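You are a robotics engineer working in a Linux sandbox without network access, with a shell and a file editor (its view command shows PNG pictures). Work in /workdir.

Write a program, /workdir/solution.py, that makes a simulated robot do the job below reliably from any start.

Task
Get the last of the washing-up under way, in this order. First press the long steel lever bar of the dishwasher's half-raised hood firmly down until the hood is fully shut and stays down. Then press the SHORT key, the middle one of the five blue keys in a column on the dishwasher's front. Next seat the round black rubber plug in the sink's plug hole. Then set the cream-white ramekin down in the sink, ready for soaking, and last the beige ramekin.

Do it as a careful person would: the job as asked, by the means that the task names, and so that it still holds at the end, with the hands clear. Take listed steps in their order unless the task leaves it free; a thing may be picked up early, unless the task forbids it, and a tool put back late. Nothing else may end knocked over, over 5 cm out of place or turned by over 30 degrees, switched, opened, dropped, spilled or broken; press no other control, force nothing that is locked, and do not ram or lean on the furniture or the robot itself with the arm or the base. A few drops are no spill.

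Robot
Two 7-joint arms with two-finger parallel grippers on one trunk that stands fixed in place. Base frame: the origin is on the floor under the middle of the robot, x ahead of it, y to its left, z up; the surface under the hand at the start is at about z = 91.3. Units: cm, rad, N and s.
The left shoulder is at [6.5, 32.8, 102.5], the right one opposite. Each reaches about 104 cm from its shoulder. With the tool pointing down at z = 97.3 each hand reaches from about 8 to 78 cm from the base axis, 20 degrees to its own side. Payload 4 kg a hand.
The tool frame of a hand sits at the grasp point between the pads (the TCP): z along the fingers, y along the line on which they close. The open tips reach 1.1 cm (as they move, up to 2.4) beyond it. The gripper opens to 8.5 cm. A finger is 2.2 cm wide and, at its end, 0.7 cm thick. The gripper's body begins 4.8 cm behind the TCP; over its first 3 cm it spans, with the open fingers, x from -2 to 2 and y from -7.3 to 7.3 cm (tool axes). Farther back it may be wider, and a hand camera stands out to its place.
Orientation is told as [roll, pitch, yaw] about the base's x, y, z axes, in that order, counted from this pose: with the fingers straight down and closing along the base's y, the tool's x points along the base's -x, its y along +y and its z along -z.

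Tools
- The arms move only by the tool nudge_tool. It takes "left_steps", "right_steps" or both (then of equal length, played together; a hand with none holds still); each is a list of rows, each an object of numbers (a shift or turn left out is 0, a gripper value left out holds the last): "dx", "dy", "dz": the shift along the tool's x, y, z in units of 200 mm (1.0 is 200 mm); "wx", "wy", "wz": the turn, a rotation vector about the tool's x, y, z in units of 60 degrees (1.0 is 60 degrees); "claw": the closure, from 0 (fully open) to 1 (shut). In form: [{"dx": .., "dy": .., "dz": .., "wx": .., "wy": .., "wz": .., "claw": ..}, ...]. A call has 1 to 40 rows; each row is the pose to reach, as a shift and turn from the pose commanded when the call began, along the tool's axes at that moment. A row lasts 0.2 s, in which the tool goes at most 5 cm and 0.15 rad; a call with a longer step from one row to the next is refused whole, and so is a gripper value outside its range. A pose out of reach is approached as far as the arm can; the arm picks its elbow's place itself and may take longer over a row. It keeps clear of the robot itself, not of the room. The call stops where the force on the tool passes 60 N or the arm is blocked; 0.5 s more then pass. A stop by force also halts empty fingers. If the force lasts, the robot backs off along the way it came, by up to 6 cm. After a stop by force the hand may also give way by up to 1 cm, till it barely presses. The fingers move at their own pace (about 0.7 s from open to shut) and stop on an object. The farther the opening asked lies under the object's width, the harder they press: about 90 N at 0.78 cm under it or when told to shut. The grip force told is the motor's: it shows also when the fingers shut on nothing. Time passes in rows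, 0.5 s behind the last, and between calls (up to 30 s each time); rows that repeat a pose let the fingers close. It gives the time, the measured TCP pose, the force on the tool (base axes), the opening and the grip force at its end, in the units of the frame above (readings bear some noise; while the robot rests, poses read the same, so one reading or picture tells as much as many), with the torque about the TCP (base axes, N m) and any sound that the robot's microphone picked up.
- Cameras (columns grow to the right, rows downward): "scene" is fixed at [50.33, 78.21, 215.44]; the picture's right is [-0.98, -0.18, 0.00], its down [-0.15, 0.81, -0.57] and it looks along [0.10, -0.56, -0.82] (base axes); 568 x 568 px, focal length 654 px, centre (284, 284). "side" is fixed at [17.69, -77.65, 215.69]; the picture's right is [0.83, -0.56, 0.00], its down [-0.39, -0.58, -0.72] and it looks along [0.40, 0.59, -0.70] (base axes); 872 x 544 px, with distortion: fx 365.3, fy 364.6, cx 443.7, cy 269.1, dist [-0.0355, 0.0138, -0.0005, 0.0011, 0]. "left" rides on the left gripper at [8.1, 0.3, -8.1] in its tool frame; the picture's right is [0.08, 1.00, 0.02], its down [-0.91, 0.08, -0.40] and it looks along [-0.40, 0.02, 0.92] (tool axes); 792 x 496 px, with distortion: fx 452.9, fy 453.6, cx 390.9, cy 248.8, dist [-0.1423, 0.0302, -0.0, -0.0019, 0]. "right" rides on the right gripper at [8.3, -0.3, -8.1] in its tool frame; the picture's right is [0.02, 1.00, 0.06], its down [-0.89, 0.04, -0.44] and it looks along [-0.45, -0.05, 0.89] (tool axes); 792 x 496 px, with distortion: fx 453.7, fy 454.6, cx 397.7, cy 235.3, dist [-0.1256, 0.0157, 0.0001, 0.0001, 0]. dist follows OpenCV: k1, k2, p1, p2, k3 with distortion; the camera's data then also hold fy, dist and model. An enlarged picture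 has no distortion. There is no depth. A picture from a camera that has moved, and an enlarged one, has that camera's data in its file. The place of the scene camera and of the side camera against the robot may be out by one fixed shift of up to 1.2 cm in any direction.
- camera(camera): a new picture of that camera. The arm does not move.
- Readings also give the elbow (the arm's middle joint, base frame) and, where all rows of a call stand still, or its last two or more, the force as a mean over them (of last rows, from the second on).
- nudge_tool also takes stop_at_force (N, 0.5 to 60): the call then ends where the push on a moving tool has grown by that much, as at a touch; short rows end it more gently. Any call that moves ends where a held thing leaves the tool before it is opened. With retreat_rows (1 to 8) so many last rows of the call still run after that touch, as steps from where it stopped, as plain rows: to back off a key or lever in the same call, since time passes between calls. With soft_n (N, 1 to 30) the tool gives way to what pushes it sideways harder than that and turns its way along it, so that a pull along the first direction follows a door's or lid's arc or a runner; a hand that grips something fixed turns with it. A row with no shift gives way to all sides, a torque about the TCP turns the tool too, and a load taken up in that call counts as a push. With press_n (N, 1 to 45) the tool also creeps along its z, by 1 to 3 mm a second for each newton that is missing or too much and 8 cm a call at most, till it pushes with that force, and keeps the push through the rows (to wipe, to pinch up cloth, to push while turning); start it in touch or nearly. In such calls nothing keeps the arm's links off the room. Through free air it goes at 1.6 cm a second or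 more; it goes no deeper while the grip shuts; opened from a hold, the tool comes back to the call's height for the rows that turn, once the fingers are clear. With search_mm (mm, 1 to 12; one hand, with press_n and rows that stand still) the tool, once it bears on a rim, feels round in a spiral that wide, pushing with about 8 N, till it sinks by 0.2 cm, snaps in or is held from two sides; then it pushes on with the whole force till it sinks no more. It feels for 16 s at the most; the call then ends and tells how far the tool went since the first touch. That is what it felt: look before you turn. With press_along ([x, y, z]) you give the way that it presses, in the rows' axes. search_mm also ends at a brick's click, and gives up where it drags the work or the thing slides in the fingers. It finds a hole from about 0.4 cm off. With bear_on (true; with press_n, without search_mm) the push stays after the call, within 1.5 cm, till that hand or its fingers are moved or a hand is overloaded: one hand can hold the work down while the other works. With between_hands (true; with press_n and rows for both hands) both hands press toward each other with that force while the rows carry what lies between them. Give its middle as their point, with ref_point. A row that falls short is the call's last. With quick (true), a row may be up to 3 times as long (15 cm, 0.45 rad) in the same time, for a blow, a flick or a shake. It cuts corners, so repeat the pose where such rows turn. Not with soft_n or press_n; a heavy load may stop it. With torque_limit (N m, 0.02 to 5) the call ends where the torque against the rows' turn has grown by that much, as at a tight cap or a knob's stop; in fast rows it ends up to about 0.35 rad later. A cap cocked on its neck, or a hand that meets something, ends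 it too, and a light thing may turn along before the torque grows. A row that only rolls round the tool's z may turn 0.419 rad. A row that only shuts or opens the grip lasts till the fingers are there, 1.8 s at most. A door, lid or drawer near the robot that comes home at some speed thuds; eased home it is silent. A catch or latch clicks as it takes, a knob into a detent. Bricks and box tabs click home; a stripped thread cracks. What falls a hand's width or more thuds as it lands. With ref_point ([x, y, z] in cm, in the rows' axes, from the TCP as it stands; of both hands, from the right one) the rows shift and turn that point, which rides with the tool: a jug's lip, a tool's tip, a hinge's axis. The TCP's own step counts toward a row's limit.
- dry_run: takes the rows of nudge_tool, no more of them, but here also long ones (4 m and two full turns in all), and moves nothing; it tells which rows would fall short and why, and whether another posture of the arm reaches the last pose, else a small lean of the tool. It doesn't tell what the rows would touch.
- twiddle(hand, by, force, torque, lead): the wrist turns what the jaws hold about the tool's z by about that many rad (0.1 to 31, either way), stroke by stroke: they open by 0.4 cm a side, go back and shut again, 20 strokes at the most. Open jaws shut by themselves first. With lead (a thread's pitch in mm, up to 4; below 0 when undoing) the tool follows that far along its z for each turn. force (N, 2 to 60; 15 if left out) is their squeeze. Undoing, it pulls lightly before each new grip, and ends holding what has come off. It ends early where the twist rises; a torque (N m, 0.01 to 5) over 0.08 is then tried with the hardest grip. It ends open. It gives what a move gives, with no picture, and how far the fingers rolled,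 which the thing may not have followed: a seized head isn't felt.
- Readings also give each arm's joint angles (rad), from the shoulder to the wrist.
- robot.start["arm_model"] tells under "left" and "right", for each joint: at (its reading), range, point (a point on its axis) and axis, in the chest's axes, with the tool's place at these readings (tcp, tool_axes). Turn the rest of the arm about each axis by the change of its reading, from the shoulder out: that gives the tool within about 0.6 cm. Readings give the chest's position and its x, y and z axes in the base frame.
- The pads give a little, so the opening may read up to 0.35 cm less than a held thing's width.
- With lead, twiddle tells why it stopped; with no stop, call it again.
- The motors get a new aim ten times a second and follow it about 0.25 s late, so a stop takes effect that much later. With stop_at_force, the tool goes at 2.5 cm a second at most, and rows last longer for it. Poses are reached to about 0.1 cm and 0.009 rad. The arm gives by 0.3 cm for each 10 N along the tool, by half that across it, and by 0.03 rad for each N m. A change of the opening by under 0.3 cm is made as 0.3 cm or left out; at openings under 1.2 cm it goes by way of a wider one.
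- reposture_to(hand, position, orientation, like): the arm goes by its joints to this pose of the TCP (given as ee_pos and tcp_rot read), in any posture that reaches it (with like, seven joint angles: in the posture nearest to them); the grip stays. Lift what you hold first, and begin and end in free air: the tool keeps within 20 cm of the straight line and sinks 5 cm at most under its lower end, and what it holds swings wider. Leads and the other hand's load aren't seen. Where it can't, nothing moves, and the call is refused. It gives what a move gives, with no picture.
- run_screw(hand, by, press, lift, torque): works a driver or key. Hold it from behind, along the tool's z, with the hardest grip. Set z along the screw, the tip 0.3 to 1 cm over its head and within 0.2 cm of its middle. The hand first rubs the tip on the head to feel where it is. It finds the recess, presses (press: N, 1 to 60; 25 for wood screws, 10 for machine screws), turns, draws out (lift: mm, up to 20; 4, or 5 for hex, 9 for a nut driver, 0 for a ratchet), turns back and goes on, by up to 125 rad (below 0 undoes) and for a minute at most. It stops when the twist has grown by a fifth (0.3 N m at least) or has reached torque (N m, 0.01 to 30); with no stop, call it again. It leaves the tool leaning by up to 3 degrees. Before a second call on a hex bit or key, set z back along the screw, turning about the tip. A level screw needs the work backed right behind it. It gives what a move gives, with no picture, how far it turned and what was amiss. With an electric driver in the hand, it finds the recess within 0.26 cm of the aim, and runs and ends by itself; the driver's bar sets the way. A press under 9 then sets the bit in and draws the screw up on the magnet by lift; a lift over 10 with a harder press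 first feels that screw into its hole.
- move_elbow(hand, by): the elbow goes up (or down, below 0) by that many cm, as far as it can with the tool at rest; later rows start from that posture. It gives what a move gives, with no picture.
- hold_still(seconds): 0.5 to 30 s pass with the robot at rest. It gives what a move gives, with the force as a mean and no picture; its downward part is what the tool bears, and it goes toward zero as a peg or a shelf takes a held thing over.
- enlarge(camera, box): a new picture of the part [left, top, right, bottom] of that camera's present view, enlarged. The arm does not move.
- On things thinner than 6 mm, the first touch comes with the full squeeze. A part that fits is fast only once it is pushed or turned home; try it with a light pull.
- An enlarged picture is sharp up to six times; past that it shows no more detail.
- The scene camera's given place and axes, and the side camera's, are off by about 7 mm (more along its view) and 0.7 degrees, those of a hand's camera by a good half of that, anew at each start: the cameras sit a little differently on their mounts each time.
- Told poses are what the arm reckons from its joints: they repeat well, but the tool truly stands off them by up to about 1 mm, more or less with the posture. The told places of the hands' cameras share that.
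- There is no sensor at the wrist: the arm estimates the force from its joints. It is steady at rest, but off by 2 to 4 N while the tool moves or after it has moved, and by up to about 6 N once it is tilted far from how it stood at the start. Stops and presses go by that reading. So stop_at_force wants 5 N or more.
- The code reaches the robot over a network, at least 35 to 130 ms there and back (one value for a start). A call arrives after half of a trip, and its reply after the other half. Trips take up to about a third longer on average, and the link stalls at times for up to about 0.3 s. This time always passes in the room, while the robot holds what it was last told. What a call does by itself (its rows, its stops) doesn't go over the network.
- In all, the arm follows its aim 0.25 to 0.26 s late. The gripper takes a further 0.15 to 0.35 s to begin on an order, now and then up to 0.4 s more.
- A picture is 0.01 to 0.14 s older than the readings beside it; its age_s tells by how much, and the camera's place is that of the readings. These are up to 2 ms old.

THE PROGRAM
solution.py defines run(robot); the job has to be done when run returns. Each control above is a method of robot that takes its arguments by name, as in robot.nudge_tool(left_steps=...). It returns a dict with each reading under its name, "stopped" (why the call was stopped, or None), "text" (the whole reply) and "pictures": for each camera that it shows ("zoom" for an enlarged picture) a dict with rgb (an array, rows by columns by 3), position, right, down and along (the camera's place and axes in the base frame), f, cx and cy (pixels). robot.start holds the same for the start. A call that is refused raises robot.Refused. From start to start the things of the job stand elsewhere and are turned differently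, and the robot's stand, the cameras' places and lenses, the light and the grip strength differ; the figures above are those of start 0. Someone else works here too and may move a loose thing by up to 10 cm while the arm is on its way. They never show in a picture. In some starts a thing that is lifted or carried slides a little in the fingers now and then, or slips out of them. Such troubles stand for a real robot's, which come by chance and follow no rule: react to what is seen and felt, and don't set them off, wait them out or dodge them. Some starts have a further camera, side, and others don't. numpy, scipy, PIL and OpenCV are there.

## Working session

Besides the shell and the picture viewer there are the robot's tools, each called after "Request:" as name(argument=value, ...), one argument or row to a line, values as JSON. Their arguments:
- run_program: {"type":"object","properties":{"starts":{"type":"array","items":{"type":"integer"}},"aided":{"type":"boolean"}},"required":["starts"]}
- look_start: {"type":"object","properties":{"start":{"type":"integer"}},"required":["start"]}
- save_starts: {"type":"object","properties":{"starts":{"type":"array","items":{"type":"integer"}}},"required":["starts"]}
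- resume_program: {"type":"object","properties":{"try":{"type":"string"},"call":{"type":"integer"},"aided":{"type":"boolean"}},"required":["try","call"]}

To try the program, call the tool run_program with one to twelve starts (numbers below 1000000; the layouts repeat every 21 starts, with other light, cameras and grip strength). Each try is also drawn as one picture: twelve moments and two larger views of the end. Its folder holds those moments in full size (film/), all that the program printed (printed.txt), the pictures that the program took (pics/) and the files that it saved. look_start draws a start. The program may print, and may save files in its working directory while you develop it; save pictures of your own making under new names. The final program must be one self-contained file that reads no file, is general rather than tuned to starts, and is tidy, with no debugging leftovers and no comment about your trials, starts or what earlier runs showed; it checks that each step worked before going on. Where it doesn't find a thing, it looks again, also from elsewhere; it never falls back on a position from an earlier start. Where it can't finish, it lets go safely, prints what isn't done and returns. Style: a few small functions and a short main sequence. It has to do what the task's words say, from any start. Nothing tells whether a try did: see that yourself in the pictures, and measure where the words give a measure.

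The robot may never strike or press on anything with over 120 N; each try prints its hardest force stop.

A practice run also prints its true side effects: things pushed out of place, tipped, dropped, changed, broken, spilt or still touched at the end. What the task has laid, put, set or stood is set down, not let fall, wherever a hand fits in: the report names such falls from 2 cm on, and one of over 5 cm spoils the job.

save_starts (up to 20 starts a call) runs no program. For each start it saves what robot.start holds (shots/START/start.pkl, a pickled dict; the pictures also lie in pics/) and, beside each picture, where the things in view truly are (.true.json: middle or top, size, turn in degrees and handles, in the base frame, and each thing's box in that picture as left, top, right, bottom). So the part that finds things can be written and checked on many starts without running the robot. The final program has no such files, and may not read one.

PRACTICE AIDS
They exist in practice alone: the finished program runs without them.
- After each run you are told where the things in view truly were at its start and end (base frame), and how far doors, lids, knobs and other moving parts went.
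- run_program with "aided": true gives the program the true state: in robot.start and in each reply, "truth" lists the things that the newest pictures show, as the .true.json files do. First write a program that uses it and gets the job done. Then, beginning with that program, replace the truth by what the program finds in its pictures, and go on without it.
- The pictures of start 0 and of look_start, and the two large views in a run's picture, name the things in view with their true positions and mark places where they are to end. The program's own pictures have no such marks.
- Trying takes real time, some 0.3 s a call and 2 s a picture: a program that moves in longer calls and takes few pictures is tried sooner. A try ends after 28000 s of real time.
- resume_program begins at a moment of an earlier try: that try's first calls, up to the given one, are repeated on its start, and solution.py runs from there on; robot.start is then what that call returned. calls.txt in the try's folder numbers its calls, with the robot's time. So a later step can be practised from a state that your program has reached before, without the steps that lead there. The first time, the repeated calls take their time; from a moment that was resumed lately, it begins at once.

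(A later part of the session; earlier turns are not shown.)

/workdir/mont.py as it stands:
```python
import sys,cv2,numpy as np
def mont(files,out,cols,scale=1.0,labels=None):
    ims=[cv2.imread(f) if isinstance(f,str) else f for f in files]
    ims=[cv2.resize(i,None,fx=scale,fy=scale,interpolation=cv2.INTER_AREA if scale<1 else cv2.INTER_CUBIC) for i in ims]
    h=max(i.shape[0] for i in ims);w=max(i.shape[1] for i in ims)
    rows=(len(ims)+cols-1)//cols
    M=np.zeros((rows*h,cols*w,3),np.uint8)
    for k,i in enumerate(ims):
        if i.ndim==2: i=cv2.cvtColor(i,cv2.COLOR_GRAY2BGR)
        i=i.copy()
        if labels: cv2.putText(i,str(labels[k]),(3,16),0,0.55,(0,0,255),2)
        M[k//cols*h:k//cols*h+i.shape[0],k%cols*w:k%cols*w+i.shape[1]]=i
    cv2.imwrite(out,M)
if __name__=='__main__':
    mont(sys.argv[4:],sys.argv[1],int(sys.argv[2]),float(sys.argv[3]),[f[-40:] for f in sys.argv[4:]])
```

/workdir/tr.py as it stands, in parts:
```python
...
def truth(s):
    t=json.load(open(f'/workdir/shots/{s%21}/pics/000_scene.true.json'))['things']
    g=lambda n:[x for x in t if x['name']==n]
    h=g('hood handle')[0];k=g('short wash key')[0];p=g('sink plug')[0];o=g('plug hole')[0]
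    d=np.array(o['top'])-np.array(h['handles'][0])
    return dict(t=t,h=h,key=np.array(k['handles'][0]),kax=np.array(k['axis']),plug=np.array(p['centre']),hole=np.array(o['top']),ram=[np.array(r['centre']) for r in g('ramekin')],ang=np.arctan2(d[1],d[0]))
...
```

Request:
run_program(
  starts=[11],
  aided=true,
)

```text
start 11: the program ran to its end; ended at 81 s after 48 calls; force stops 0; side effects: none; picture: runs/003_start11/film.png
truly, at the start (base frame, cm): hood handle middle [93.7, 44.8, 151.7], turned to 30.0 degrees (shut 0.0, open 60.0); short wash key middle [62.9, 32.9, 68.8], slid to -0.0 (shut 0.0, open 0.2); sink plug middle [85.5, -53.6, 92.4], turned -139.0 degrees; plug hole top [71.2, -27.3, 62.1], turned -129.0 degrees; ramekin middle [45.8, -43.0, 92.5], turned 49.0 degrees; sink top [71.2, -27.3, 62.1], turned -129.0 degrees; ramekin middle [56.3, -51.6, 92.5], turned -135.0 degrees; cutlery basket middle [29.0, -54.2, 97.9], turned -133.0 degrees; microfibre cloth middle [50.8, -13.8, 91.9], its own corners [[49.0, -2.1, 89.9], [48.7, -2.9, 91.6], [62.4, -12.6, 89.3], [61.2, -11.8, 87.9]], 46% lying open; mug middle [44.5, -68.5, 96.4], turned 26.0 degrees; microfibre cloth middle [60.2, -3.2, 91.6], its own corners [[55.5, 6.3, 91.1], [56.7, 5.3, 93.4], [69.9, -4.5, 89.9], [67.8, -1.2, 87.3]], 48% lying open; scouring sponge middle [68.2, 7.7, 93.3]
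truly, at the end (base frame, cm): hood handle middle [98.4, 41.0, 125.7], turned to -0.0 degrees (shut 0.0, open 60.0); short wash key middle [62.9, 32.9, 68.8], slid to -0.0 (shut 0.0, open 0.2); sink plug middle [85.5, -53.6, 92.4], turned -139.0 degrees; plug hole top [71.2, -27.3, 62.1], turned -129.0 degrees; ramekin middle [45.8, -43.0, 92.5], turned 49.0 degrees; sink top [71.2, -27.3, 62.1], turned -129.0 degrees; ramekin middle [56.3, -51.6, 92.5], turned -135.0 degrees; microfibre cloth middle [50.8, -13.8, 91.9], its own corners [[49.0, -2.1, 89.9], [48.6, -2.9, 91.6], [62.4, -12.6, 89.3], [61.2, -11.8, 87.9]], 46% lying open; microfibre cloth middle [60.2, -3.2, 91.6], its own corners [[55.5, 6.3, 91.0], [56.6, 5.3, 93.3], [69.9, -4.5, 89.9], [67.8, -1.2, 87.3]], 48% lying open; spray tap spout middle [85.2, -46.3, 127.2], turned to 0.0 degrees (shut 0.0, open 60.0); tap lever middle [88.1, -56.2, 97.9], turned to 0.0 degrees (shut 0.0, open 40.0); cutlery basket middle [29.0, -54.2, 97.9], turned -133.0 degrees; stopcock stop tap middle [76.5, -68.5, 118.7], turned to 85.0 degrees (shut 0.0, open 85.0); drain key middle [62.9, 32.9, 74.0], slid to -0.0 (shut 0.0, open 0.2); scouring sponge middle [68.2, 7.7, 93.3]; mug middle [44.5, -68.5, 96.4], turned 26.0 degrees
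truly, parts that move: hood handle turns from 0 (shut) to 60 (open) degrees: 30 at the start, -0 to 30 on the way, -0 at the end; short wash key slides from 0 (shut) to 2 (open) mm: -0 at the start, -0 to -0 on the way, -0 at the end; drain key slides from 0 (shut) to 2 (open) mm: -0 at the start, -0 to -0 on the way, -0 at the end; long wash key slides from 0 (shut) to 2 (open) mm: -0 at the start, -0 to -0 on the way, -0 at the end; rinse key slides from 0 (shut) to 2 (open) mm: -0 at the start, -0 to -0 on the way, -0 at the end; power key slides from 0 (shut) to 2 (open) mm: -0 at the start, -0 to -0 on the way, -0 at the end; right slide block turns from -2 (shut) to 62 (open) degrees: 30 at the start, -0 to 30 on the way, -0 at the end; dishwasher hood slides from 0 (shut) to 495 (open) mm: 243.8 at the start, 0.3 to 243.8 on the way, 0.3 at the end
1]
left joints allow a turn about the tool's z of: [0.0, -6.283]
chest position: [0.01, 0.01, 102.47]
chest axes: [[1.0, 0.0, 0.0], [0.0, 1.0, 0.0], [0.0, 0.0, 1.0]] [{'name': 'short wash key', 'centre': [62.9, 32.9, 68.8], 'handles': [[62.8, 33.0, 68.8]], 'moves': 'slides', 'axis': [0.78, -0.63, 0.0], 'now': -0.0, 'shut_open': [0.0, 0.2]}]
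left t 61.3 [57.68 37.54 69.85] F [3.  3.3 1.7] w 0.0 26.6 q [1.482, -2.206, 1.95, 1.85, 0.841, 0.309, 3.053] el [4.41, 67.2, 78.01] stop None {'left hand out of reach, approached as far as the arm can': 'row 2 (row 2: joint 2, 7 at its end (1 is at the shoulder); short by 3.1 cm and 0.017 rad)', "left joints allow a turn about the tool's z of": [0.0, -6.283]} []
left t 65.1 [ 42.98  57.14 102.16] F [3.4 2.  2. ] w 0.0 26.5 q [1.126, -1.658, 1.367, 1.869, 0.412, 0.904, 2.717] el [-11.21, 71.3, 99.39] stop None {"left joints allow a turn about the tool's z of": [0.873, -6.283]} []
right t 67.0 [ 50.09 -29.56 117.08] F [ 1.   1.5 -1.3] w 8.53 0.1 q [2.506, -0.62, 1.649, 1.089, 0.66, 1.92, 1.881] el [25.98, -46.21, 137.1] stop None {"right joints allow a turn about the tool's z of": [5.411, -1.222]} []
right t 68.5 [ 45.81 -42.83 117.11] F [1.9 0.3 0. ] w 8.53 0.1 q [1.799, -0.494, 1.26, 1.499, 0.752, 1.642, 2.032] el [11.4, -51.7, 139.8] stop None {"right joints allow a turn about the tool's z of": [5.585, -1.222]} []
right t 70.1 [ 57.67 -52.3  117.05] F [0.7 1.7 0.2] w 8.53 0.0 q [2.011, -0.595, 1.541, 1.37, 1.061, 1.478, 2.133] el [16.91, -53.4, 137.71] stop None {"right joints allow a turn about the tool's z of": [5.585, -1.047]} []
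right t 72.4 [ 53.55 -49.18 117.07] F [ 2.9 -1.   0.3] w 8.53 0.0 q [1.901, -0.621, 1.288, 1.531, 1.117, 1.553, 2.836] el [14.71, -55.4, 137.0] stop None {"right joints allow a turn about the tool's z of": [6.283, -0.349]} []
right t 74.4 [ 60.97 -31.75 106.96] F [-0.9  0.3 -1.4] w 8.53 0.1 q [2.646, -0.904, 1.689, 0.981, 0.942, 1.847, 2.719] el [35.29, -47.4, 129.0] stop None {"right joints allow a turn about the tool's z of": [6.283, -0.349]} []
right t 77.8 [ 67.07 -28.02  77.14] F [1.3 1.8 0.3] w 8.53 0.0 q [2.546, -1.218, 1.95, 1.721, 1.634, 0.935, 2.063] el [39.3, -53.91, 117.5] stop None {"right joints allow a turn about the tool's z of": [5.061, -0.873]} []
right t 80.6 [ 60.95 -31.81 107.14] F [ 1.1  0.4 -0.4] w 8.53 0.1 q [2.644, -0.899, 1.693, 0.983, 0.939, 1.841, 2.721] el [35.19, -47.43, 129.21] stop None {"right joints allow a turn about the tool's z of": [6.283, -0.349]} []
```

```bash
cd /workdir; ls runs/003_start11 runs/003_start11/pics; grep -v '^\(right_\|left_\|chest\)' runs/003_start11/printed.txt | cut -c1-330 | sed "s/\"left joints allow a turn about the tool's z of\"/J/" | head -42; python3 mont.py v/a.png 3 0.7 $(ls runs/003_start11/pics/*left.png | tail -n +2)
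```

```text
runs/003_start11:
calls.txt
film
film.png
pics
printed.txt
solution.py

runs/003_start11/pics:
000_left.json
000_left.png
000_right.json
000_right.png
000_scene.json
000_scene.png
000_side.json
000_side.png
002_left.json
002_left.png
004_left.json
004_left.png
007_left.json
007_left.png
009_left.json
009_left.png
012_left.json
012_left.png
014_left.json
014_left.png
017_left.json
017_left.png
019_scene.json
019_scene.png
027_side.json
027_side.png
031_left.json
031_left.png
036_left.json
036_left.png
040_left.json
040_left.png
044_right.json
044_right.png
046_right.json
046_right.png
048_right.json
048_right.png
051_right.json
051_right.png
053_right.json
053_right.png
056_right.json
056_right.png
057_side.json
057_side.png
058_scene.json
058_scene.png
left t 2.0 [ 25.01  50.04 104.97] F [2.1 0.8 2.1] w 8.53 0.0 q [1.112, -1.412, 0.571, 2.096, 0.717, 1.634, 2.569] el [-11.9, 70.5, 109.51] stop None {J: [0.873, -6.283]} []
left t 4.8 [49.79 51.48 81.95] F [2.1 2.1 2.6] w 8.53 0.0 q [1.342, -1.95, 1.445, 1.955, 1.206, 0.916, 2.316] el [-1.9, 71.5, 87.51] stop None {J: [0.873, -6.283]} []
left t 7.0 [54.8  40.72 70.79] F [3.5 3.5 1.8] w 0.0 26.5 q [1.363, -2.201, 1.93, 1.866, 0.857, 0.424, 3.047] el [0.31, 66.89, 78.19] stop None {'left hand out of reach, approached as far as the arm can': 'row 5 (row 5: joint 2, 7 at its end (1 is at the shoulder); short by 2.2 cm and 0.052 rad)', "left joints allow a turn about
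clock: 7.0
left hand out of reach, approached as far as the arm can: row 5 (row 5: joint 2, 7 at its end (1 is at the shoulder); short by 2.2 cm and 0.052 rad)
left joints allow a turn about the tool's z of: [0.0, -6.283]
left t 10.5 [ 42.9   57.17 101.98] F [3.7 2.2 1.8] w 8.53 0.2 q [1.124, -1.798, 1.375, 1.861, 0.367, 0.908, 2.822] el [-10.81, 70.59, 93.71] stop None {J: [0.698, -6.283]} []
left t 13.0 [ 41.3   63.27 132.14] F [3.2 2.4 1.6] w 8.53 0.1 q [1.299, -1.613, 0.922, 1.564, 0.073, 0.892, 2.608] el [-4.5, 73.7, 101.19] stop None {J: [1.222, -6.283]} []
left t 15.8 [ 45.14  60.52 152.89] F [3.8 2.5 1.7] w 8.53 0.0 q [1.543, -0.909, 1.0, 0.635, 0.077, 1.464, 2.292] el [5.91, 65.9, 128.8] stop None {J: [0.873, -5.585]} []
left t 23.7 [ 57.49  50.36 152.83] F [3.  2.3 1.6] w 8.53 0.0 q [1.738, -0.855, 1.108, 0.806, 0.113, 1.148, 2.271] el [12.1, 63.82, 130.5] stop None {J: [0.873, -5.76]} []
left t 25.9 [ 57.49  50.36 152.85] F [3.  2.4 2.3] w 2.44 32.4 q [1.738, -0.855, 1.108, 0.806, 0.113, 1.148, 2.271] el [12.1, 63.82, 130.5] stop None {J: [0.873, -5.76]} []
left t 30.6 [ 57.56  50.28 143.42] F [ 7.8  1.1 11.4] w 2.44 33.2 q [1.6, -1.035, 1.059, 1.223, 0.143, 0.89, 2.339] el [7.9, 68.8, 124.49] stop None {J: [1.222, -6.109]} []
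 [ 0.78 -0.62  0.02] [{'name': 'hood handle', 'centre': [93.8, 44.7, 145.9], 'handles': [[60.8, 54.4, 143.4], [58.4, 26.7, 144.7]], 'moves': 'turns', 'axis': [0.63, 0.78, 0.0], 'pivot': [111.3, -15.7, 150.1], 'now': 23.5, 'shut_open': [0.0, 60.0]}]
left t 35.4 [ 58.62  49.39 133.44] F [ 9.7 -2.9 10.5] w 2.44 32.8 q [1.58, -1.29, 1.073, 1.578, 0.22, 0.592, 2.452] el [7.19, 73.29, 114.7] stop None {J: [1.222, -6.283]} []
 [ 0.78 -0.62  0.12] [{'name': 'hood handle', 'centre': [94.4, 44.1, 139.7], 'handles': [[61.9, 53.5, 133.5], [59.3, 26.0, 136.6]], 'moves': 'turns', 'axis': [0.63, 0.78, 0.0], 'pivot': [111.3, -15.7, 150.1], 'now': 16.6, 'shut_open': [0.0, 60.0]}]
left t 40.0 [ 60.65  47.74 123.68] F [ 7.9 -2.2  9. ] w 2.44 32.8 q [1.646, -1.587, 1.134, 1.784, 0.34, 0.391, 2.597] el [10.09, 74.9, 102.4] stop None {J: [1.222, -6.283]} []
 [ 0.76 -0.6   0.24] [{'name': 'hood handle', 'centre': [95.7, 43.1, 133.7], 'handles': [[63.9, 51.9, 123.7], [60.9, 24.6, 128.6]], 'moves': 'turns', 'axis': [0.63, 0.78, 0.0], 'pivot': [111.3, -15.7, 150.1], 'now': 9.7, 'shut_open': [0.0, 60.0]}]
left t 44.6 [ 63.57  45.33 114.2 ] F [ 9.1 -2.5  6.1] w 2.44 32.9 q [1.758, -1.918, 1.171, 1.838, 0.48, 0.33, 2.779] el [14.3, 71.88, 88.68] stop None {J: [0.873, -6.283]} []
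 [ 0.73 -0.58  0.36] [{'name': 'hood handle', 'centre': [97.5, 41.7, 127.9], 'handles': [[66.9, 49.5, 114.3], [63.3, 22.7, 120.9]], 'moves': 'turns', 'axis': [0.63, 0.78, 0.0], 'pivot': [111.3, -15.7, 150.1], 'now': 2.7, 'shut_open': [0.0, 60.0]}]
left t 48.1 [ 65.    44.18 110.72] F [2.9 2.2 4.2] w 2.44 33.2 q [1.857, -2.131, 1.098, 1.799, 0.541, 0.382, 2.909] el [17.0, 67.21, 80.6] stop stopped in row 6 (left hand): the force on the tool changed by as much as was asked; the commanded pose now lies on the row's line, as far along as the tool got {"left joints allow a tur
ght_tcp_rot: [0.0, 0.0, 0.0]
left joints allow a turn about the tool's z of: [0.349, -6.283]
heard: thud
stopped in row 6 (left hand): the force on the tool changed by as much as was asked; the commanded pose now lies on the row's line, as far along as the tool got [ 0.7  -0.55  0.45] [{'name': 'hood handle', 'centre': [98.4, 41.0, 125.7], 'handles': [[68.2, 48.4, 110.8], [64.4, 21.8, 118.1]], 'moves': 'turns', 'axis': [0.63, 0.78,
clock: 48.1
left joints allow a turn about the tool's z of: [0.349, -6.283]
heard: thud
stopped in row 6 (left hand): the force on the tool changed by as much as was asked; the commanded pose now lies on the row's line, as far along as the tool got
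left t 50.3 [ 65.19  44.2  110.55] F [3.3 2.1 1.6] w 8.53 0.1 q [1.859, -2.133, 1.098, 1.796, 0.543, 0.384, 2.911] el [17.09, 67.2, 80.49] stop None {J: [0.349, -6.283]} []
left t 51.7 [ 55.1   52.08 104.47] F [3.6 1.8 2.2] w 8.53 0.1 q [1.499, -2.204, 1.25, 1.819, 0.363, 0.649, 3.058] el [4.51, 67.3, 78.11] stop None {'left hand out of reach, approached as far as the arm can': 'row 4 (row 4: joint 2, 7 at its end (1 is at the shoulder); short by 1.0 cm and 0.017 rad)', "left joints allow a turn ab
[{'name': 'hood handle', 'centre': [98.4, 41.0, 125.7], 'handles': [[68.2, 48.4, 110.8], [64.4, 21.8, 118.1]], 'moves': 'turns', 'axis': [0.63, 0.78, 0.0], 'pivot': [111.3, -15.7, 150.1], 'now': -0.0, 'shut_open': [0.0, 60.0]}]
left t 54.1 [49.89 51.48 82.08] F [2.3 3.  1.3] w 0.0 26.3 q [1.339, -1.646, 1.768, 1.957, 0.778, 0.569, 2.669] el [-2.41, 74.2, 99.91] stop None {J: [0.698, -6.283]} []
left t 55.7 [56.36 40.13 72.21] F [2.6 2.6 1.6] w 0.0 26.7 q [1.414, -2.203, 1.894, 1.852, 0.817, 0.415, 3.06] el [2.01, 67.09, 78.11] stop None {'left hand out of reach, approached as far as the arm can': 'row 5 (row 5: joint 2, 7 at its end (1 is at the shoulder); short by 1.7 cm and 0.052 rad)', "left joints allow a turn abou
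left t 56.6 [56.6  39.87 72.11] F [2.9 3.2 2. ] w 0.0 26.5 q [1.424, -2.203, 1.895, 1.852, 0.822, 0.407, 3.056] el [2.29, 67.1, 78.1] stop None {'left hand out of reach, approached as far as the arm can': 'row 1 (row 1: joint 2, 7 at its end (1 is at the shoulder); short by 2.7 cm and 0.07 rad)', "left joints allow a turn about 
left t 60.3 [60.02 36.02 70.64] F [2.8 3.1 1.5] w 0.0 26.9 q [1.566, -2.204, 1.918, 1.831, 0.831, 0.26, 3.039] el [7.21, 67.3, 78.08] stop None {'left hand out of reach, approached as far as the arm can': 'row 15 (row 15: joint 2, 7 at its end (1 is at the shoulder); short by 0.5 cm and 0.017 rad)', "left joints allow a turn abo
clock: 60.3
left hand out of reach, approached as far as the arm can: row 15 (row 15: joint 2, 7 at its end (1 is at the shoulder); short by 0.5 cm and 0.017 rad)
left joints allow a turn about the tool's z of: [0.0, -6.283]
left t 61.3 [57.68 37.54 69.85] F [3.  3.3 1.7] w 0.0 26.6 q [1.482, -2.206, 1.95, 1.85, 0.841, 0.309, 3.053] el [4.41, 67.2, 78.01] stop None {'left hand out of reach, approached as far as the arm can': 'row 2 (row 2: joint 2, 7 at its end (1 is at the shoulder); short by 3.1 cm and 0.017 rad)', "left joints allow a turn about 
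left t 65.1 [ 42.98  57.14 102.16] F [3.4 2.  2. ] w 0.0 26.5 q [1.126, -1.658, 1.367, 1.869, 0.412, 0.904, 2.717] el [-11.21, 71.3, 99.39] stop None {J: [0.873, -6.283]} []
right t 67.0 [ 50.09 -29.56 117.08] F [ 1.   1.5 -1.3] w 8.53 0.1 q [2.506, -0.62, 1.649, 1.089, 0.66, 1.92, 1.881] el [25.98, -46.21, 137.1] stop None {"right joints allow a turn about the tool's z of": [5.411, -1.222]} []
right t 68.5 [ 45.81 -42.83 117.11] F [1.9 0.3 0. ] w 8.53 0.1 q [1.799, -0.494, 1.26, 1.499, 0.752, 1.642, 2.032] el [11.4, -51.7, 139.8] stop None {"right joints allow a turn about the tool's z of": [5.585, -1.222]} []
```

View /workdir/v/a.png

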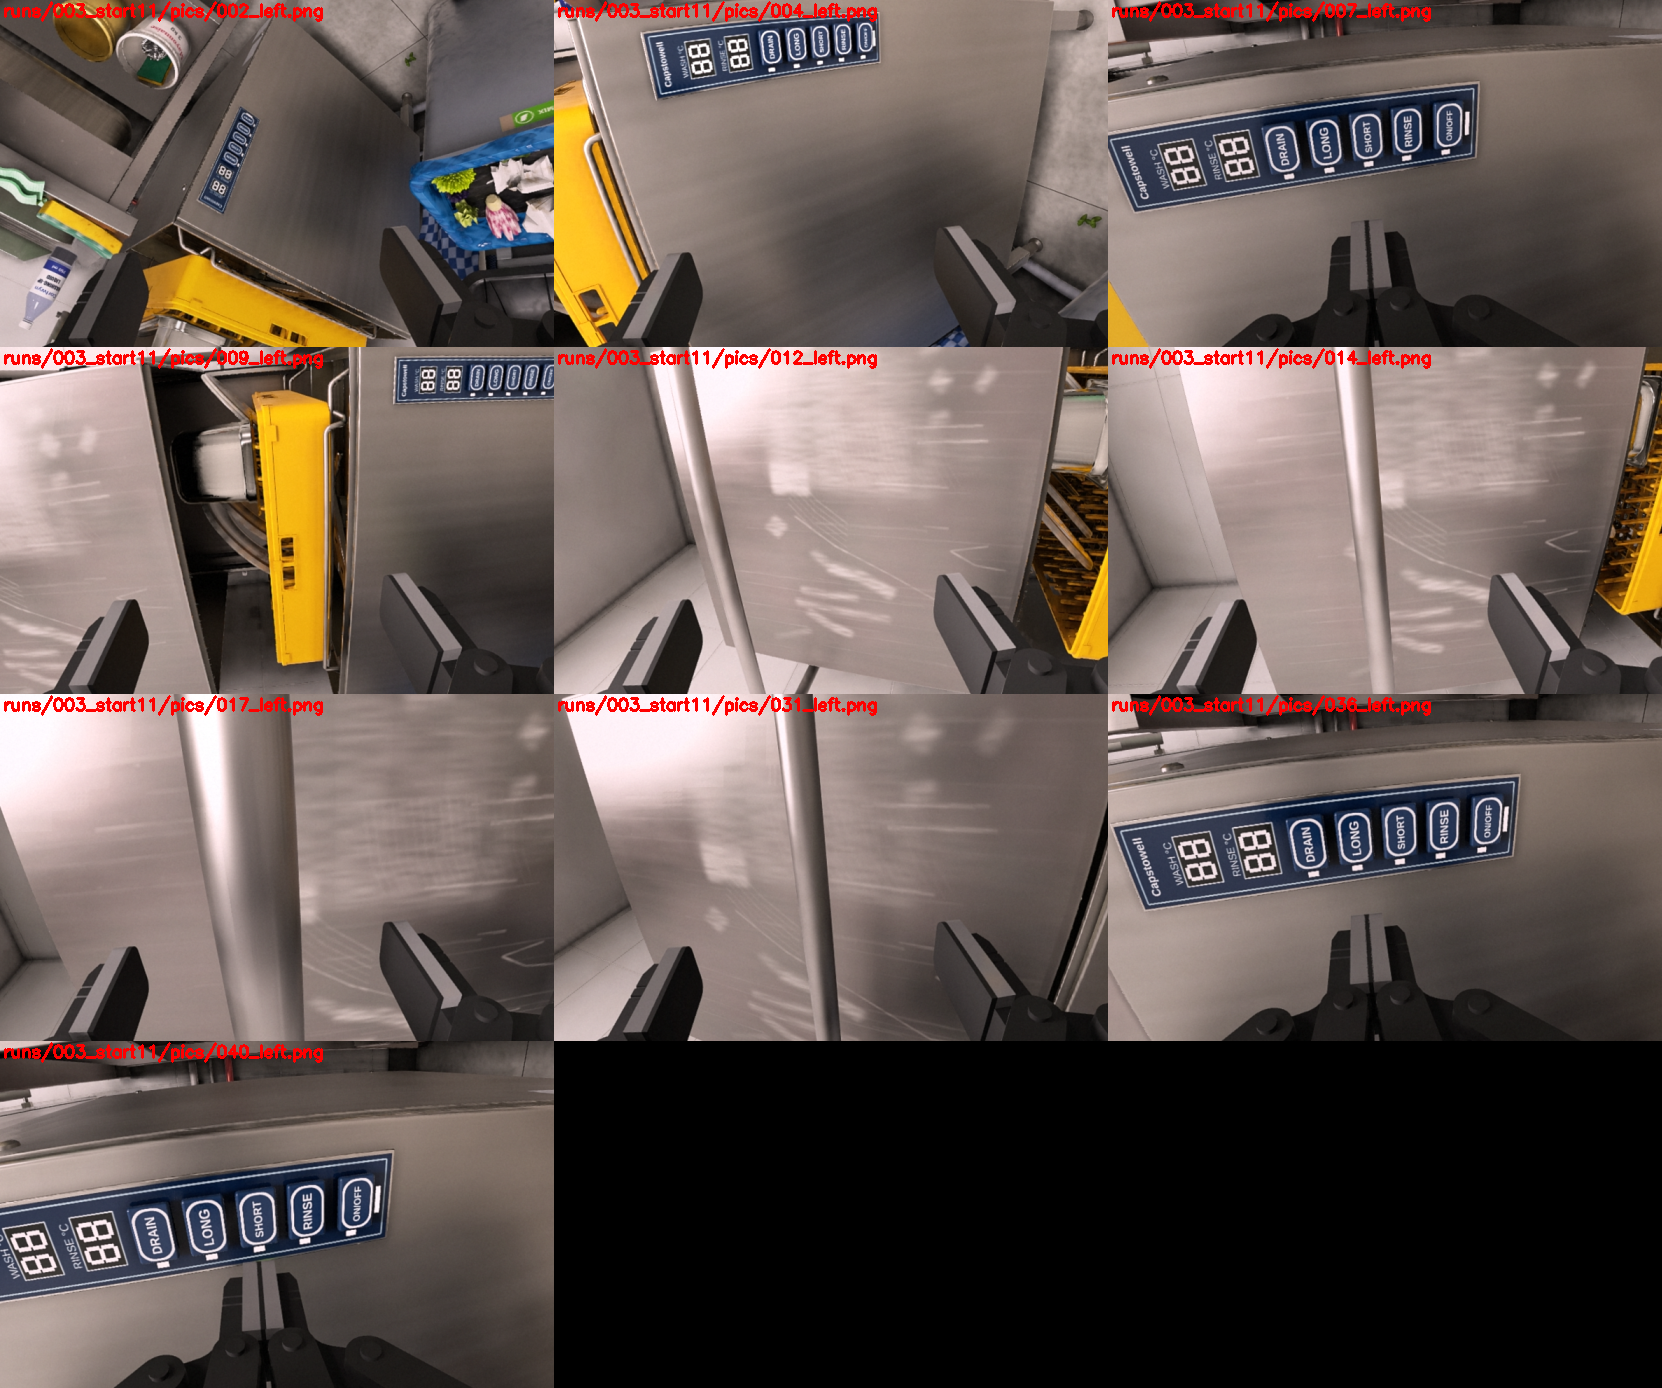

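```bash
cd /workdir; python3 mont.py v/a.png 2 0.95 $(ls runs/003_start11/pics/*right.png | tail -n +2) runs/003_start11/pics/057_side.png runs/003_start11/pics/058_scene.png
```

```text
(no output)
```

View /workdir/v/a.png

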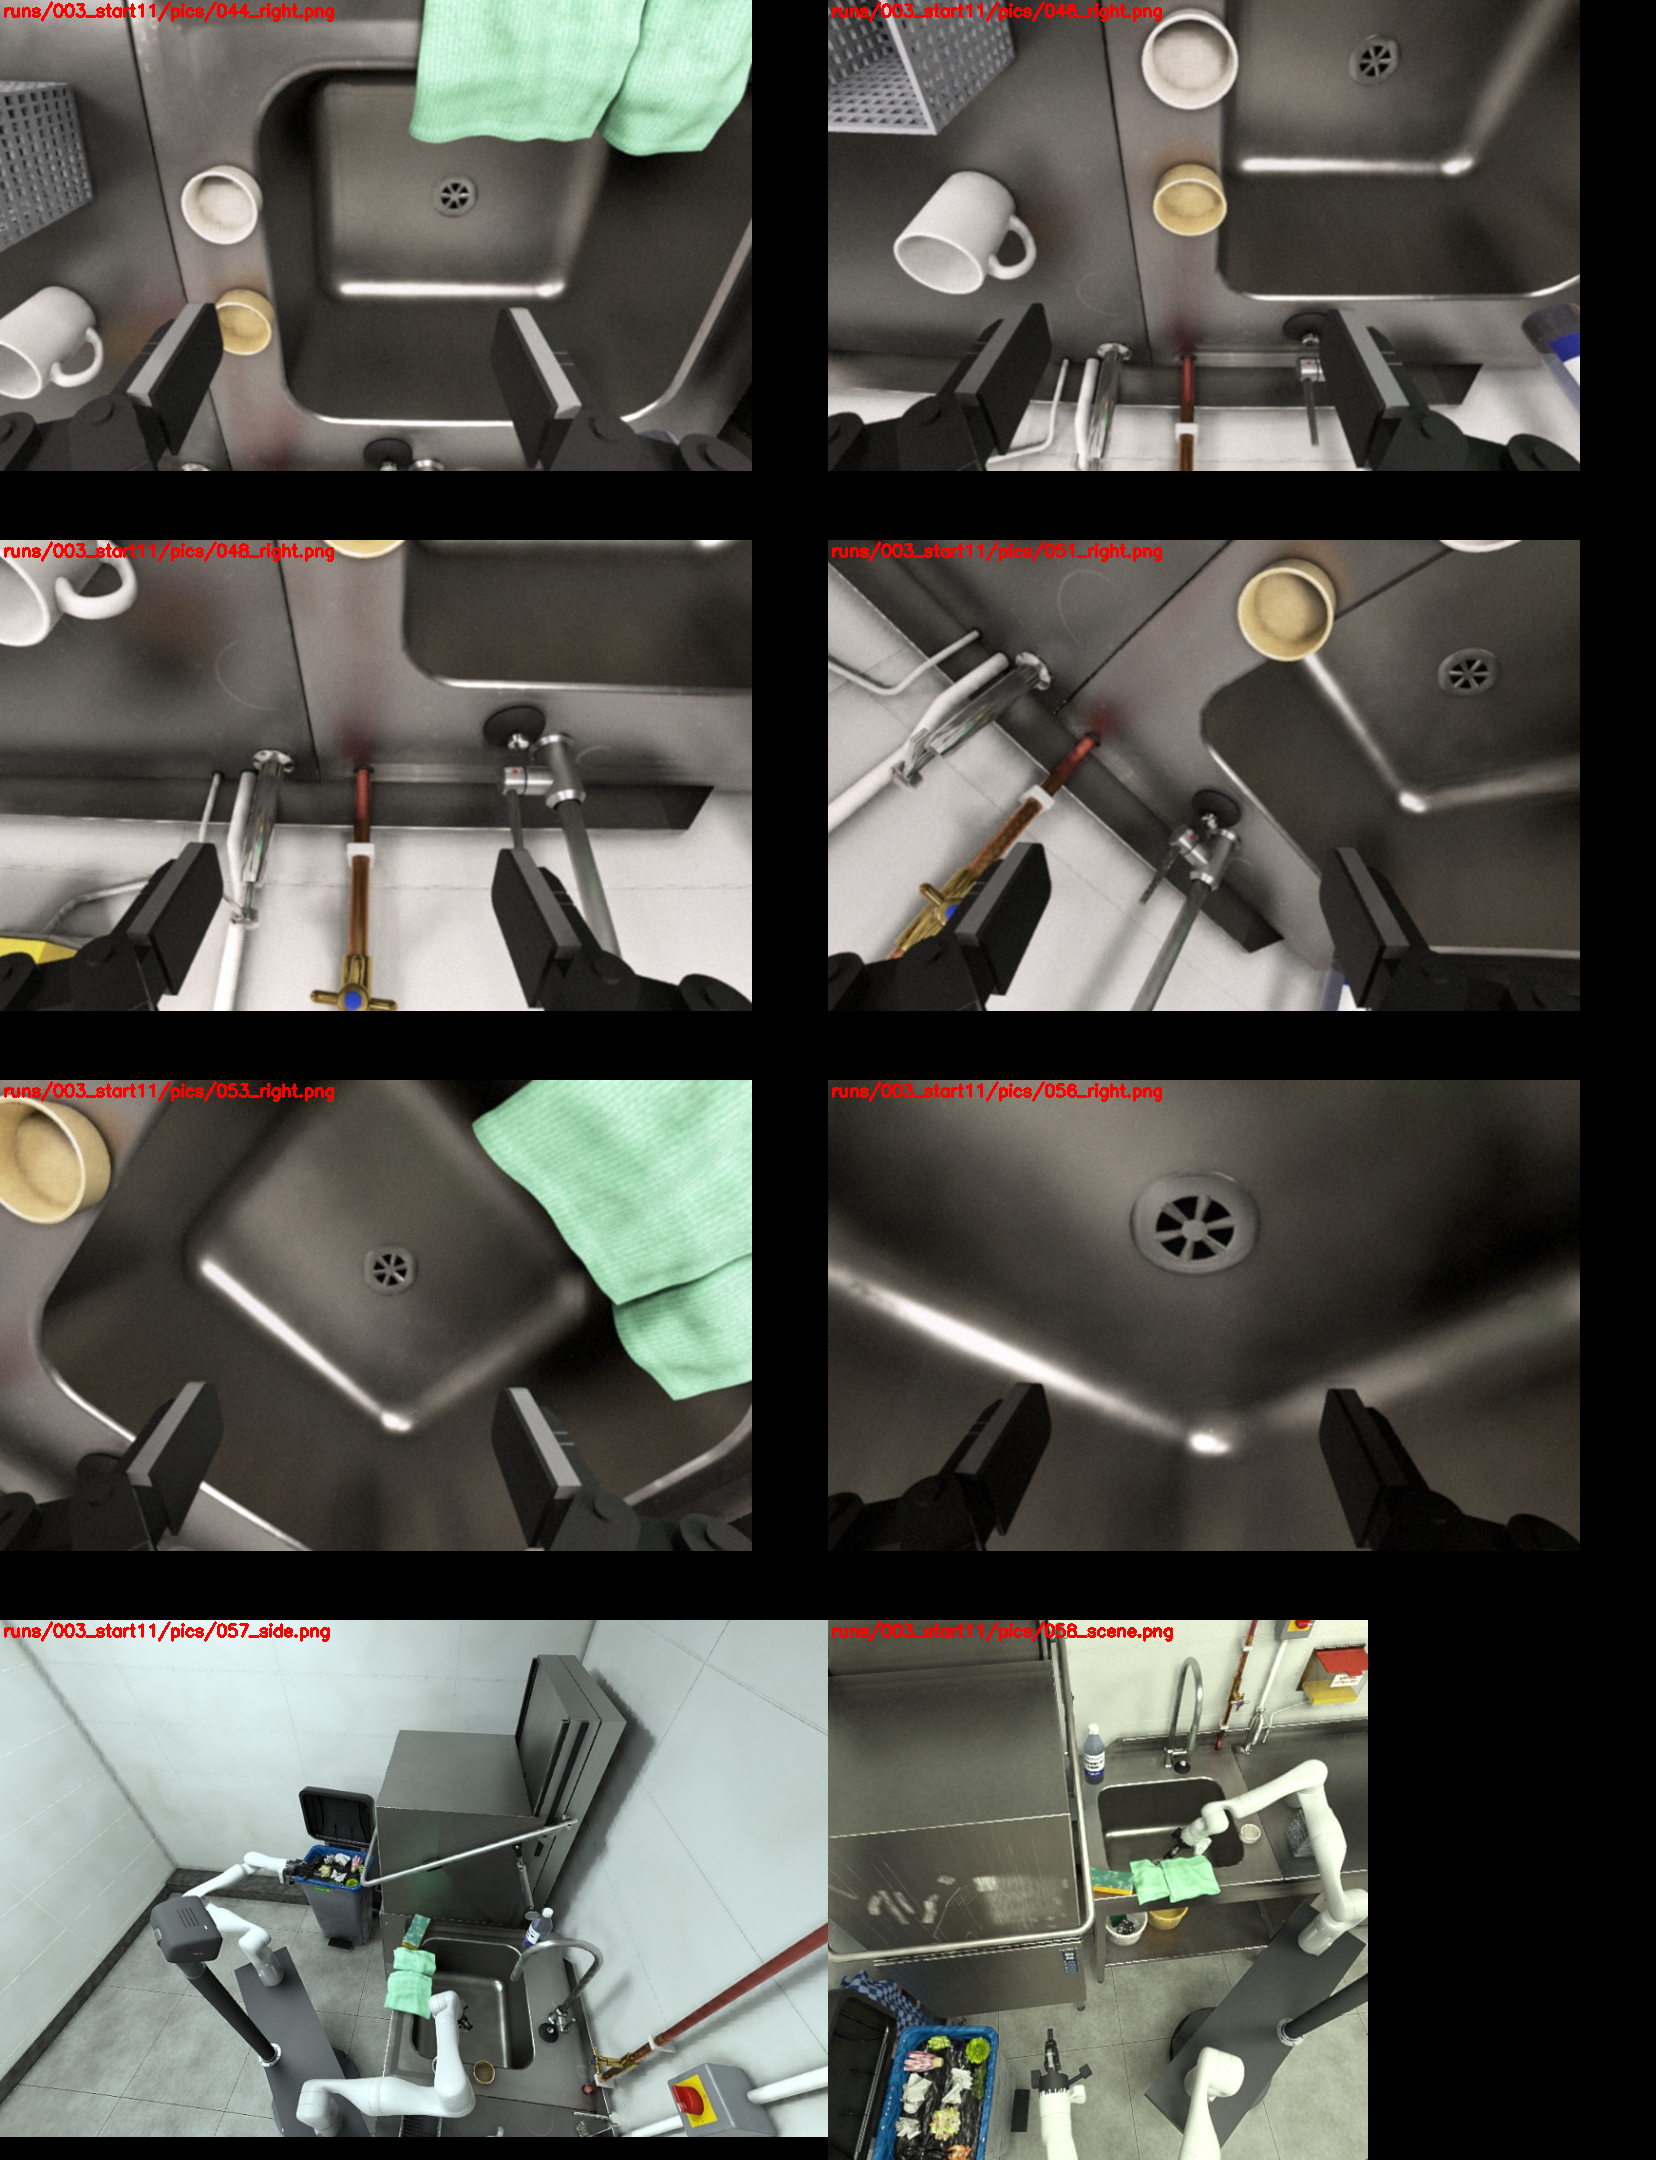

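```bash
cd /workdir; cat > dev/cam.py <<'E'
import sys;sys.path[:0]=['/workdir','/workdir/dev']
import json,cv2,numpy as np
from tr import truth
from mont import mont
np.set_printoptions(precision=2,suppress=True,linewidth=200)
def load(f):
    f=f.replace('.png','')
    d=json.load(open(f+'.json'));d={k:(np.array(v,float) if isinstance(v,list) else v) for k,v in d.items()}
    d['rgb']=cv2.imread(f+'.png')[:,:,::-1].copy();return d
def K(p): return np.array([[p['f'],0,p['cx']],[0,p.get('fy',p['f']),p['cy']],[0,0,1]]),np.array(p.get('dist',np.zeros(5)),float),np.array([p['right'],p['down'],p['along']])
def proj(p,X):
    k,d,R=K(p);c=(np.asarray(X,float)-p['position'])@R.T;x=c[...,0]/c[...,2];y=c[...,1]/c[...,2];r=x*x+y*y
    g=1+d[0]*r+d[1]*r*r
    return np.stack([k[0,0]*(x*g+2*d[2]*x*y+d[3]*(r+2*x*x))+k[0,2],k[1,1]*(y*g+d[2]*(r+2*y*y)+2*d[3]*x*y)+k[1,2]],-1)
def ray(p,px):
    k,d,R=K(p);n=cv2.undistortPoints(np.array([[px]],float),k,d)[0,0];r=np.r_[n,1]@R;return r/np.linalg.norm(r)
def tri(*obs):
    A=np.zeros((3,3));b=np.zeros(3)
    for p,px in obs:
        r=ray(p,px);M=np.eye(3)-np.outer(r,r);A+=M;b+=M@p['position']
    return np.linalg.solve(A,b)
def roomf(s):
    T=truth(s);a=T['ang']+0.765489
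    return T['hole'],np.array([[np.cos(a),np.sin(a),0],[-np.sin(a),np.cos(a),0],[0,0,1]])
E
cat > dev/t2.py <<'E'
from cam import *
o,R=roomf(11);D='runs/003_start11/pics/'
p={k:load(D+k+'_right') for k in('044','046','048','051','053','056')};sd=load(D+'057_side');sc=load(D+'058_scene')
ims=[]
for q,z in((p['044'],28.9),(p['048'],28.9),(p['044'],0),(sd,28.9)):
    U,V=np.meshgrid(np.arange(45,-40,-1/7),np.arange(40,-60,-1/7),indexing='ij')
    m=proj(q,np.stack([U,V,U*0+z],-1)@R+o).astype(np.float32)
    im=cv2.remap(q['rgb'][:,:,::-1],m[...,0],m[...,1],1)
    for a in range(-40,50,10):
        cv2.putText(im,str(a),(0,(45-a)*7),0,.4,(0,255,255))
        for b in range(-60,50,10):
            cv2.circle(im,((40-b)*7,(45-a)*7),1,(0,0,255),-1);cv2.putText(im,str(b),((40-b)*7,10),0,.4,(0,255,255))
    ims.append(im)
mont(ims,'v/a.png',2)
f=lambda x,y,ox,oy:((x-ox)/.95,(y-oy)/.95)
for n,a,b in (('tapbase',(552,742),(1228,835)),('tapbodytop',(567,795),(1203,880)),('levertop',(518,848),(1143,902)),('hubend',(504,780),(1178,838)),('redfoot',(363,770),(1091,738)),('clip',(361,851),(1039,799)),('stopcock',(350,999),(953,913))):
    print(n,R@(tri((p['048'],f(*a,0,540)),(p['051'],f(*b,828,540)))-o))
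for n,a,b in (('spouttip',(517,1978),(1195,1745)),):print(n,R@(tri((sd,f(*a,0,1620)),(sc,f(*b,828,1620)))-o))
for n,x in (('lever',[88.1,-56.2,97.9]),('stop',[76.5,-68.5,118.7]),('spout',[85.2,-46.3,127.2])):print(n,R@(x-o))
o,R=roomf(1);print(R@([63.9,-41.1,127]-o),R@([80,-54.7,99.7]-o))
for x in truth(1)['t']:
    if 'corners' in x: print((np.array(x['corners'])-o)@R.T,x['top_z']-o[2])
mont([cv2.resize(p['048']['rgb'][140:340,470:670,::-1],None,fx=3,fy=3,interpolation=2),cv2.resize(p['051']['rgb'][230:430,290:490,::-1],None,fx=3,fy=3,interpolation=2)],'v/b.png',2)
E
python3 dev/t2.py
```

```text
tapbase [30.92 -6.05 28.67]
tapbodytop [30.92 -6.4  36.54]
levertop [ 23.32 -16.4   46.5 ]
hubend [ 28.96 -13.88  35.81]
redfoot [ 37.02 -29.19  29.14]
clip [ 35.98 -29.06  41.11]
stopcock [ 27.5  -29.21  56.72]
spouttip [11.06 -9.16 58.77]
lever [ 31.27 -11.96  35.8 ]
stop [ 29.93 -28.81  56.6 ]
spout [22.81 -6.05 65.1 ]
[10.15 -5.96 65.2 ] [31.22 -5.94 37.9 ]
[[-15.94 -10.73  26.4 ]
 [-16.04   5.95  27.2 ]
 [-33.15   5.75  27.8 ]
 [-32.93 -10.31  31.6 ]] 33.60000000000001
[[-15.11   9.35  26.3 ]
 [-15.32  17.03  27.9 ]
 [-33.26  16.4   29.  ]
 [-31.6    6.54  31.5 ]] 32.60000000000001
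[[-18.61  32.06  33.  ]
 [-25.56  33.78  31.3 ]
 [-29.78  18.95  30.2 ]
 [-22.84  17.09  31.9 ]] 33.7
```

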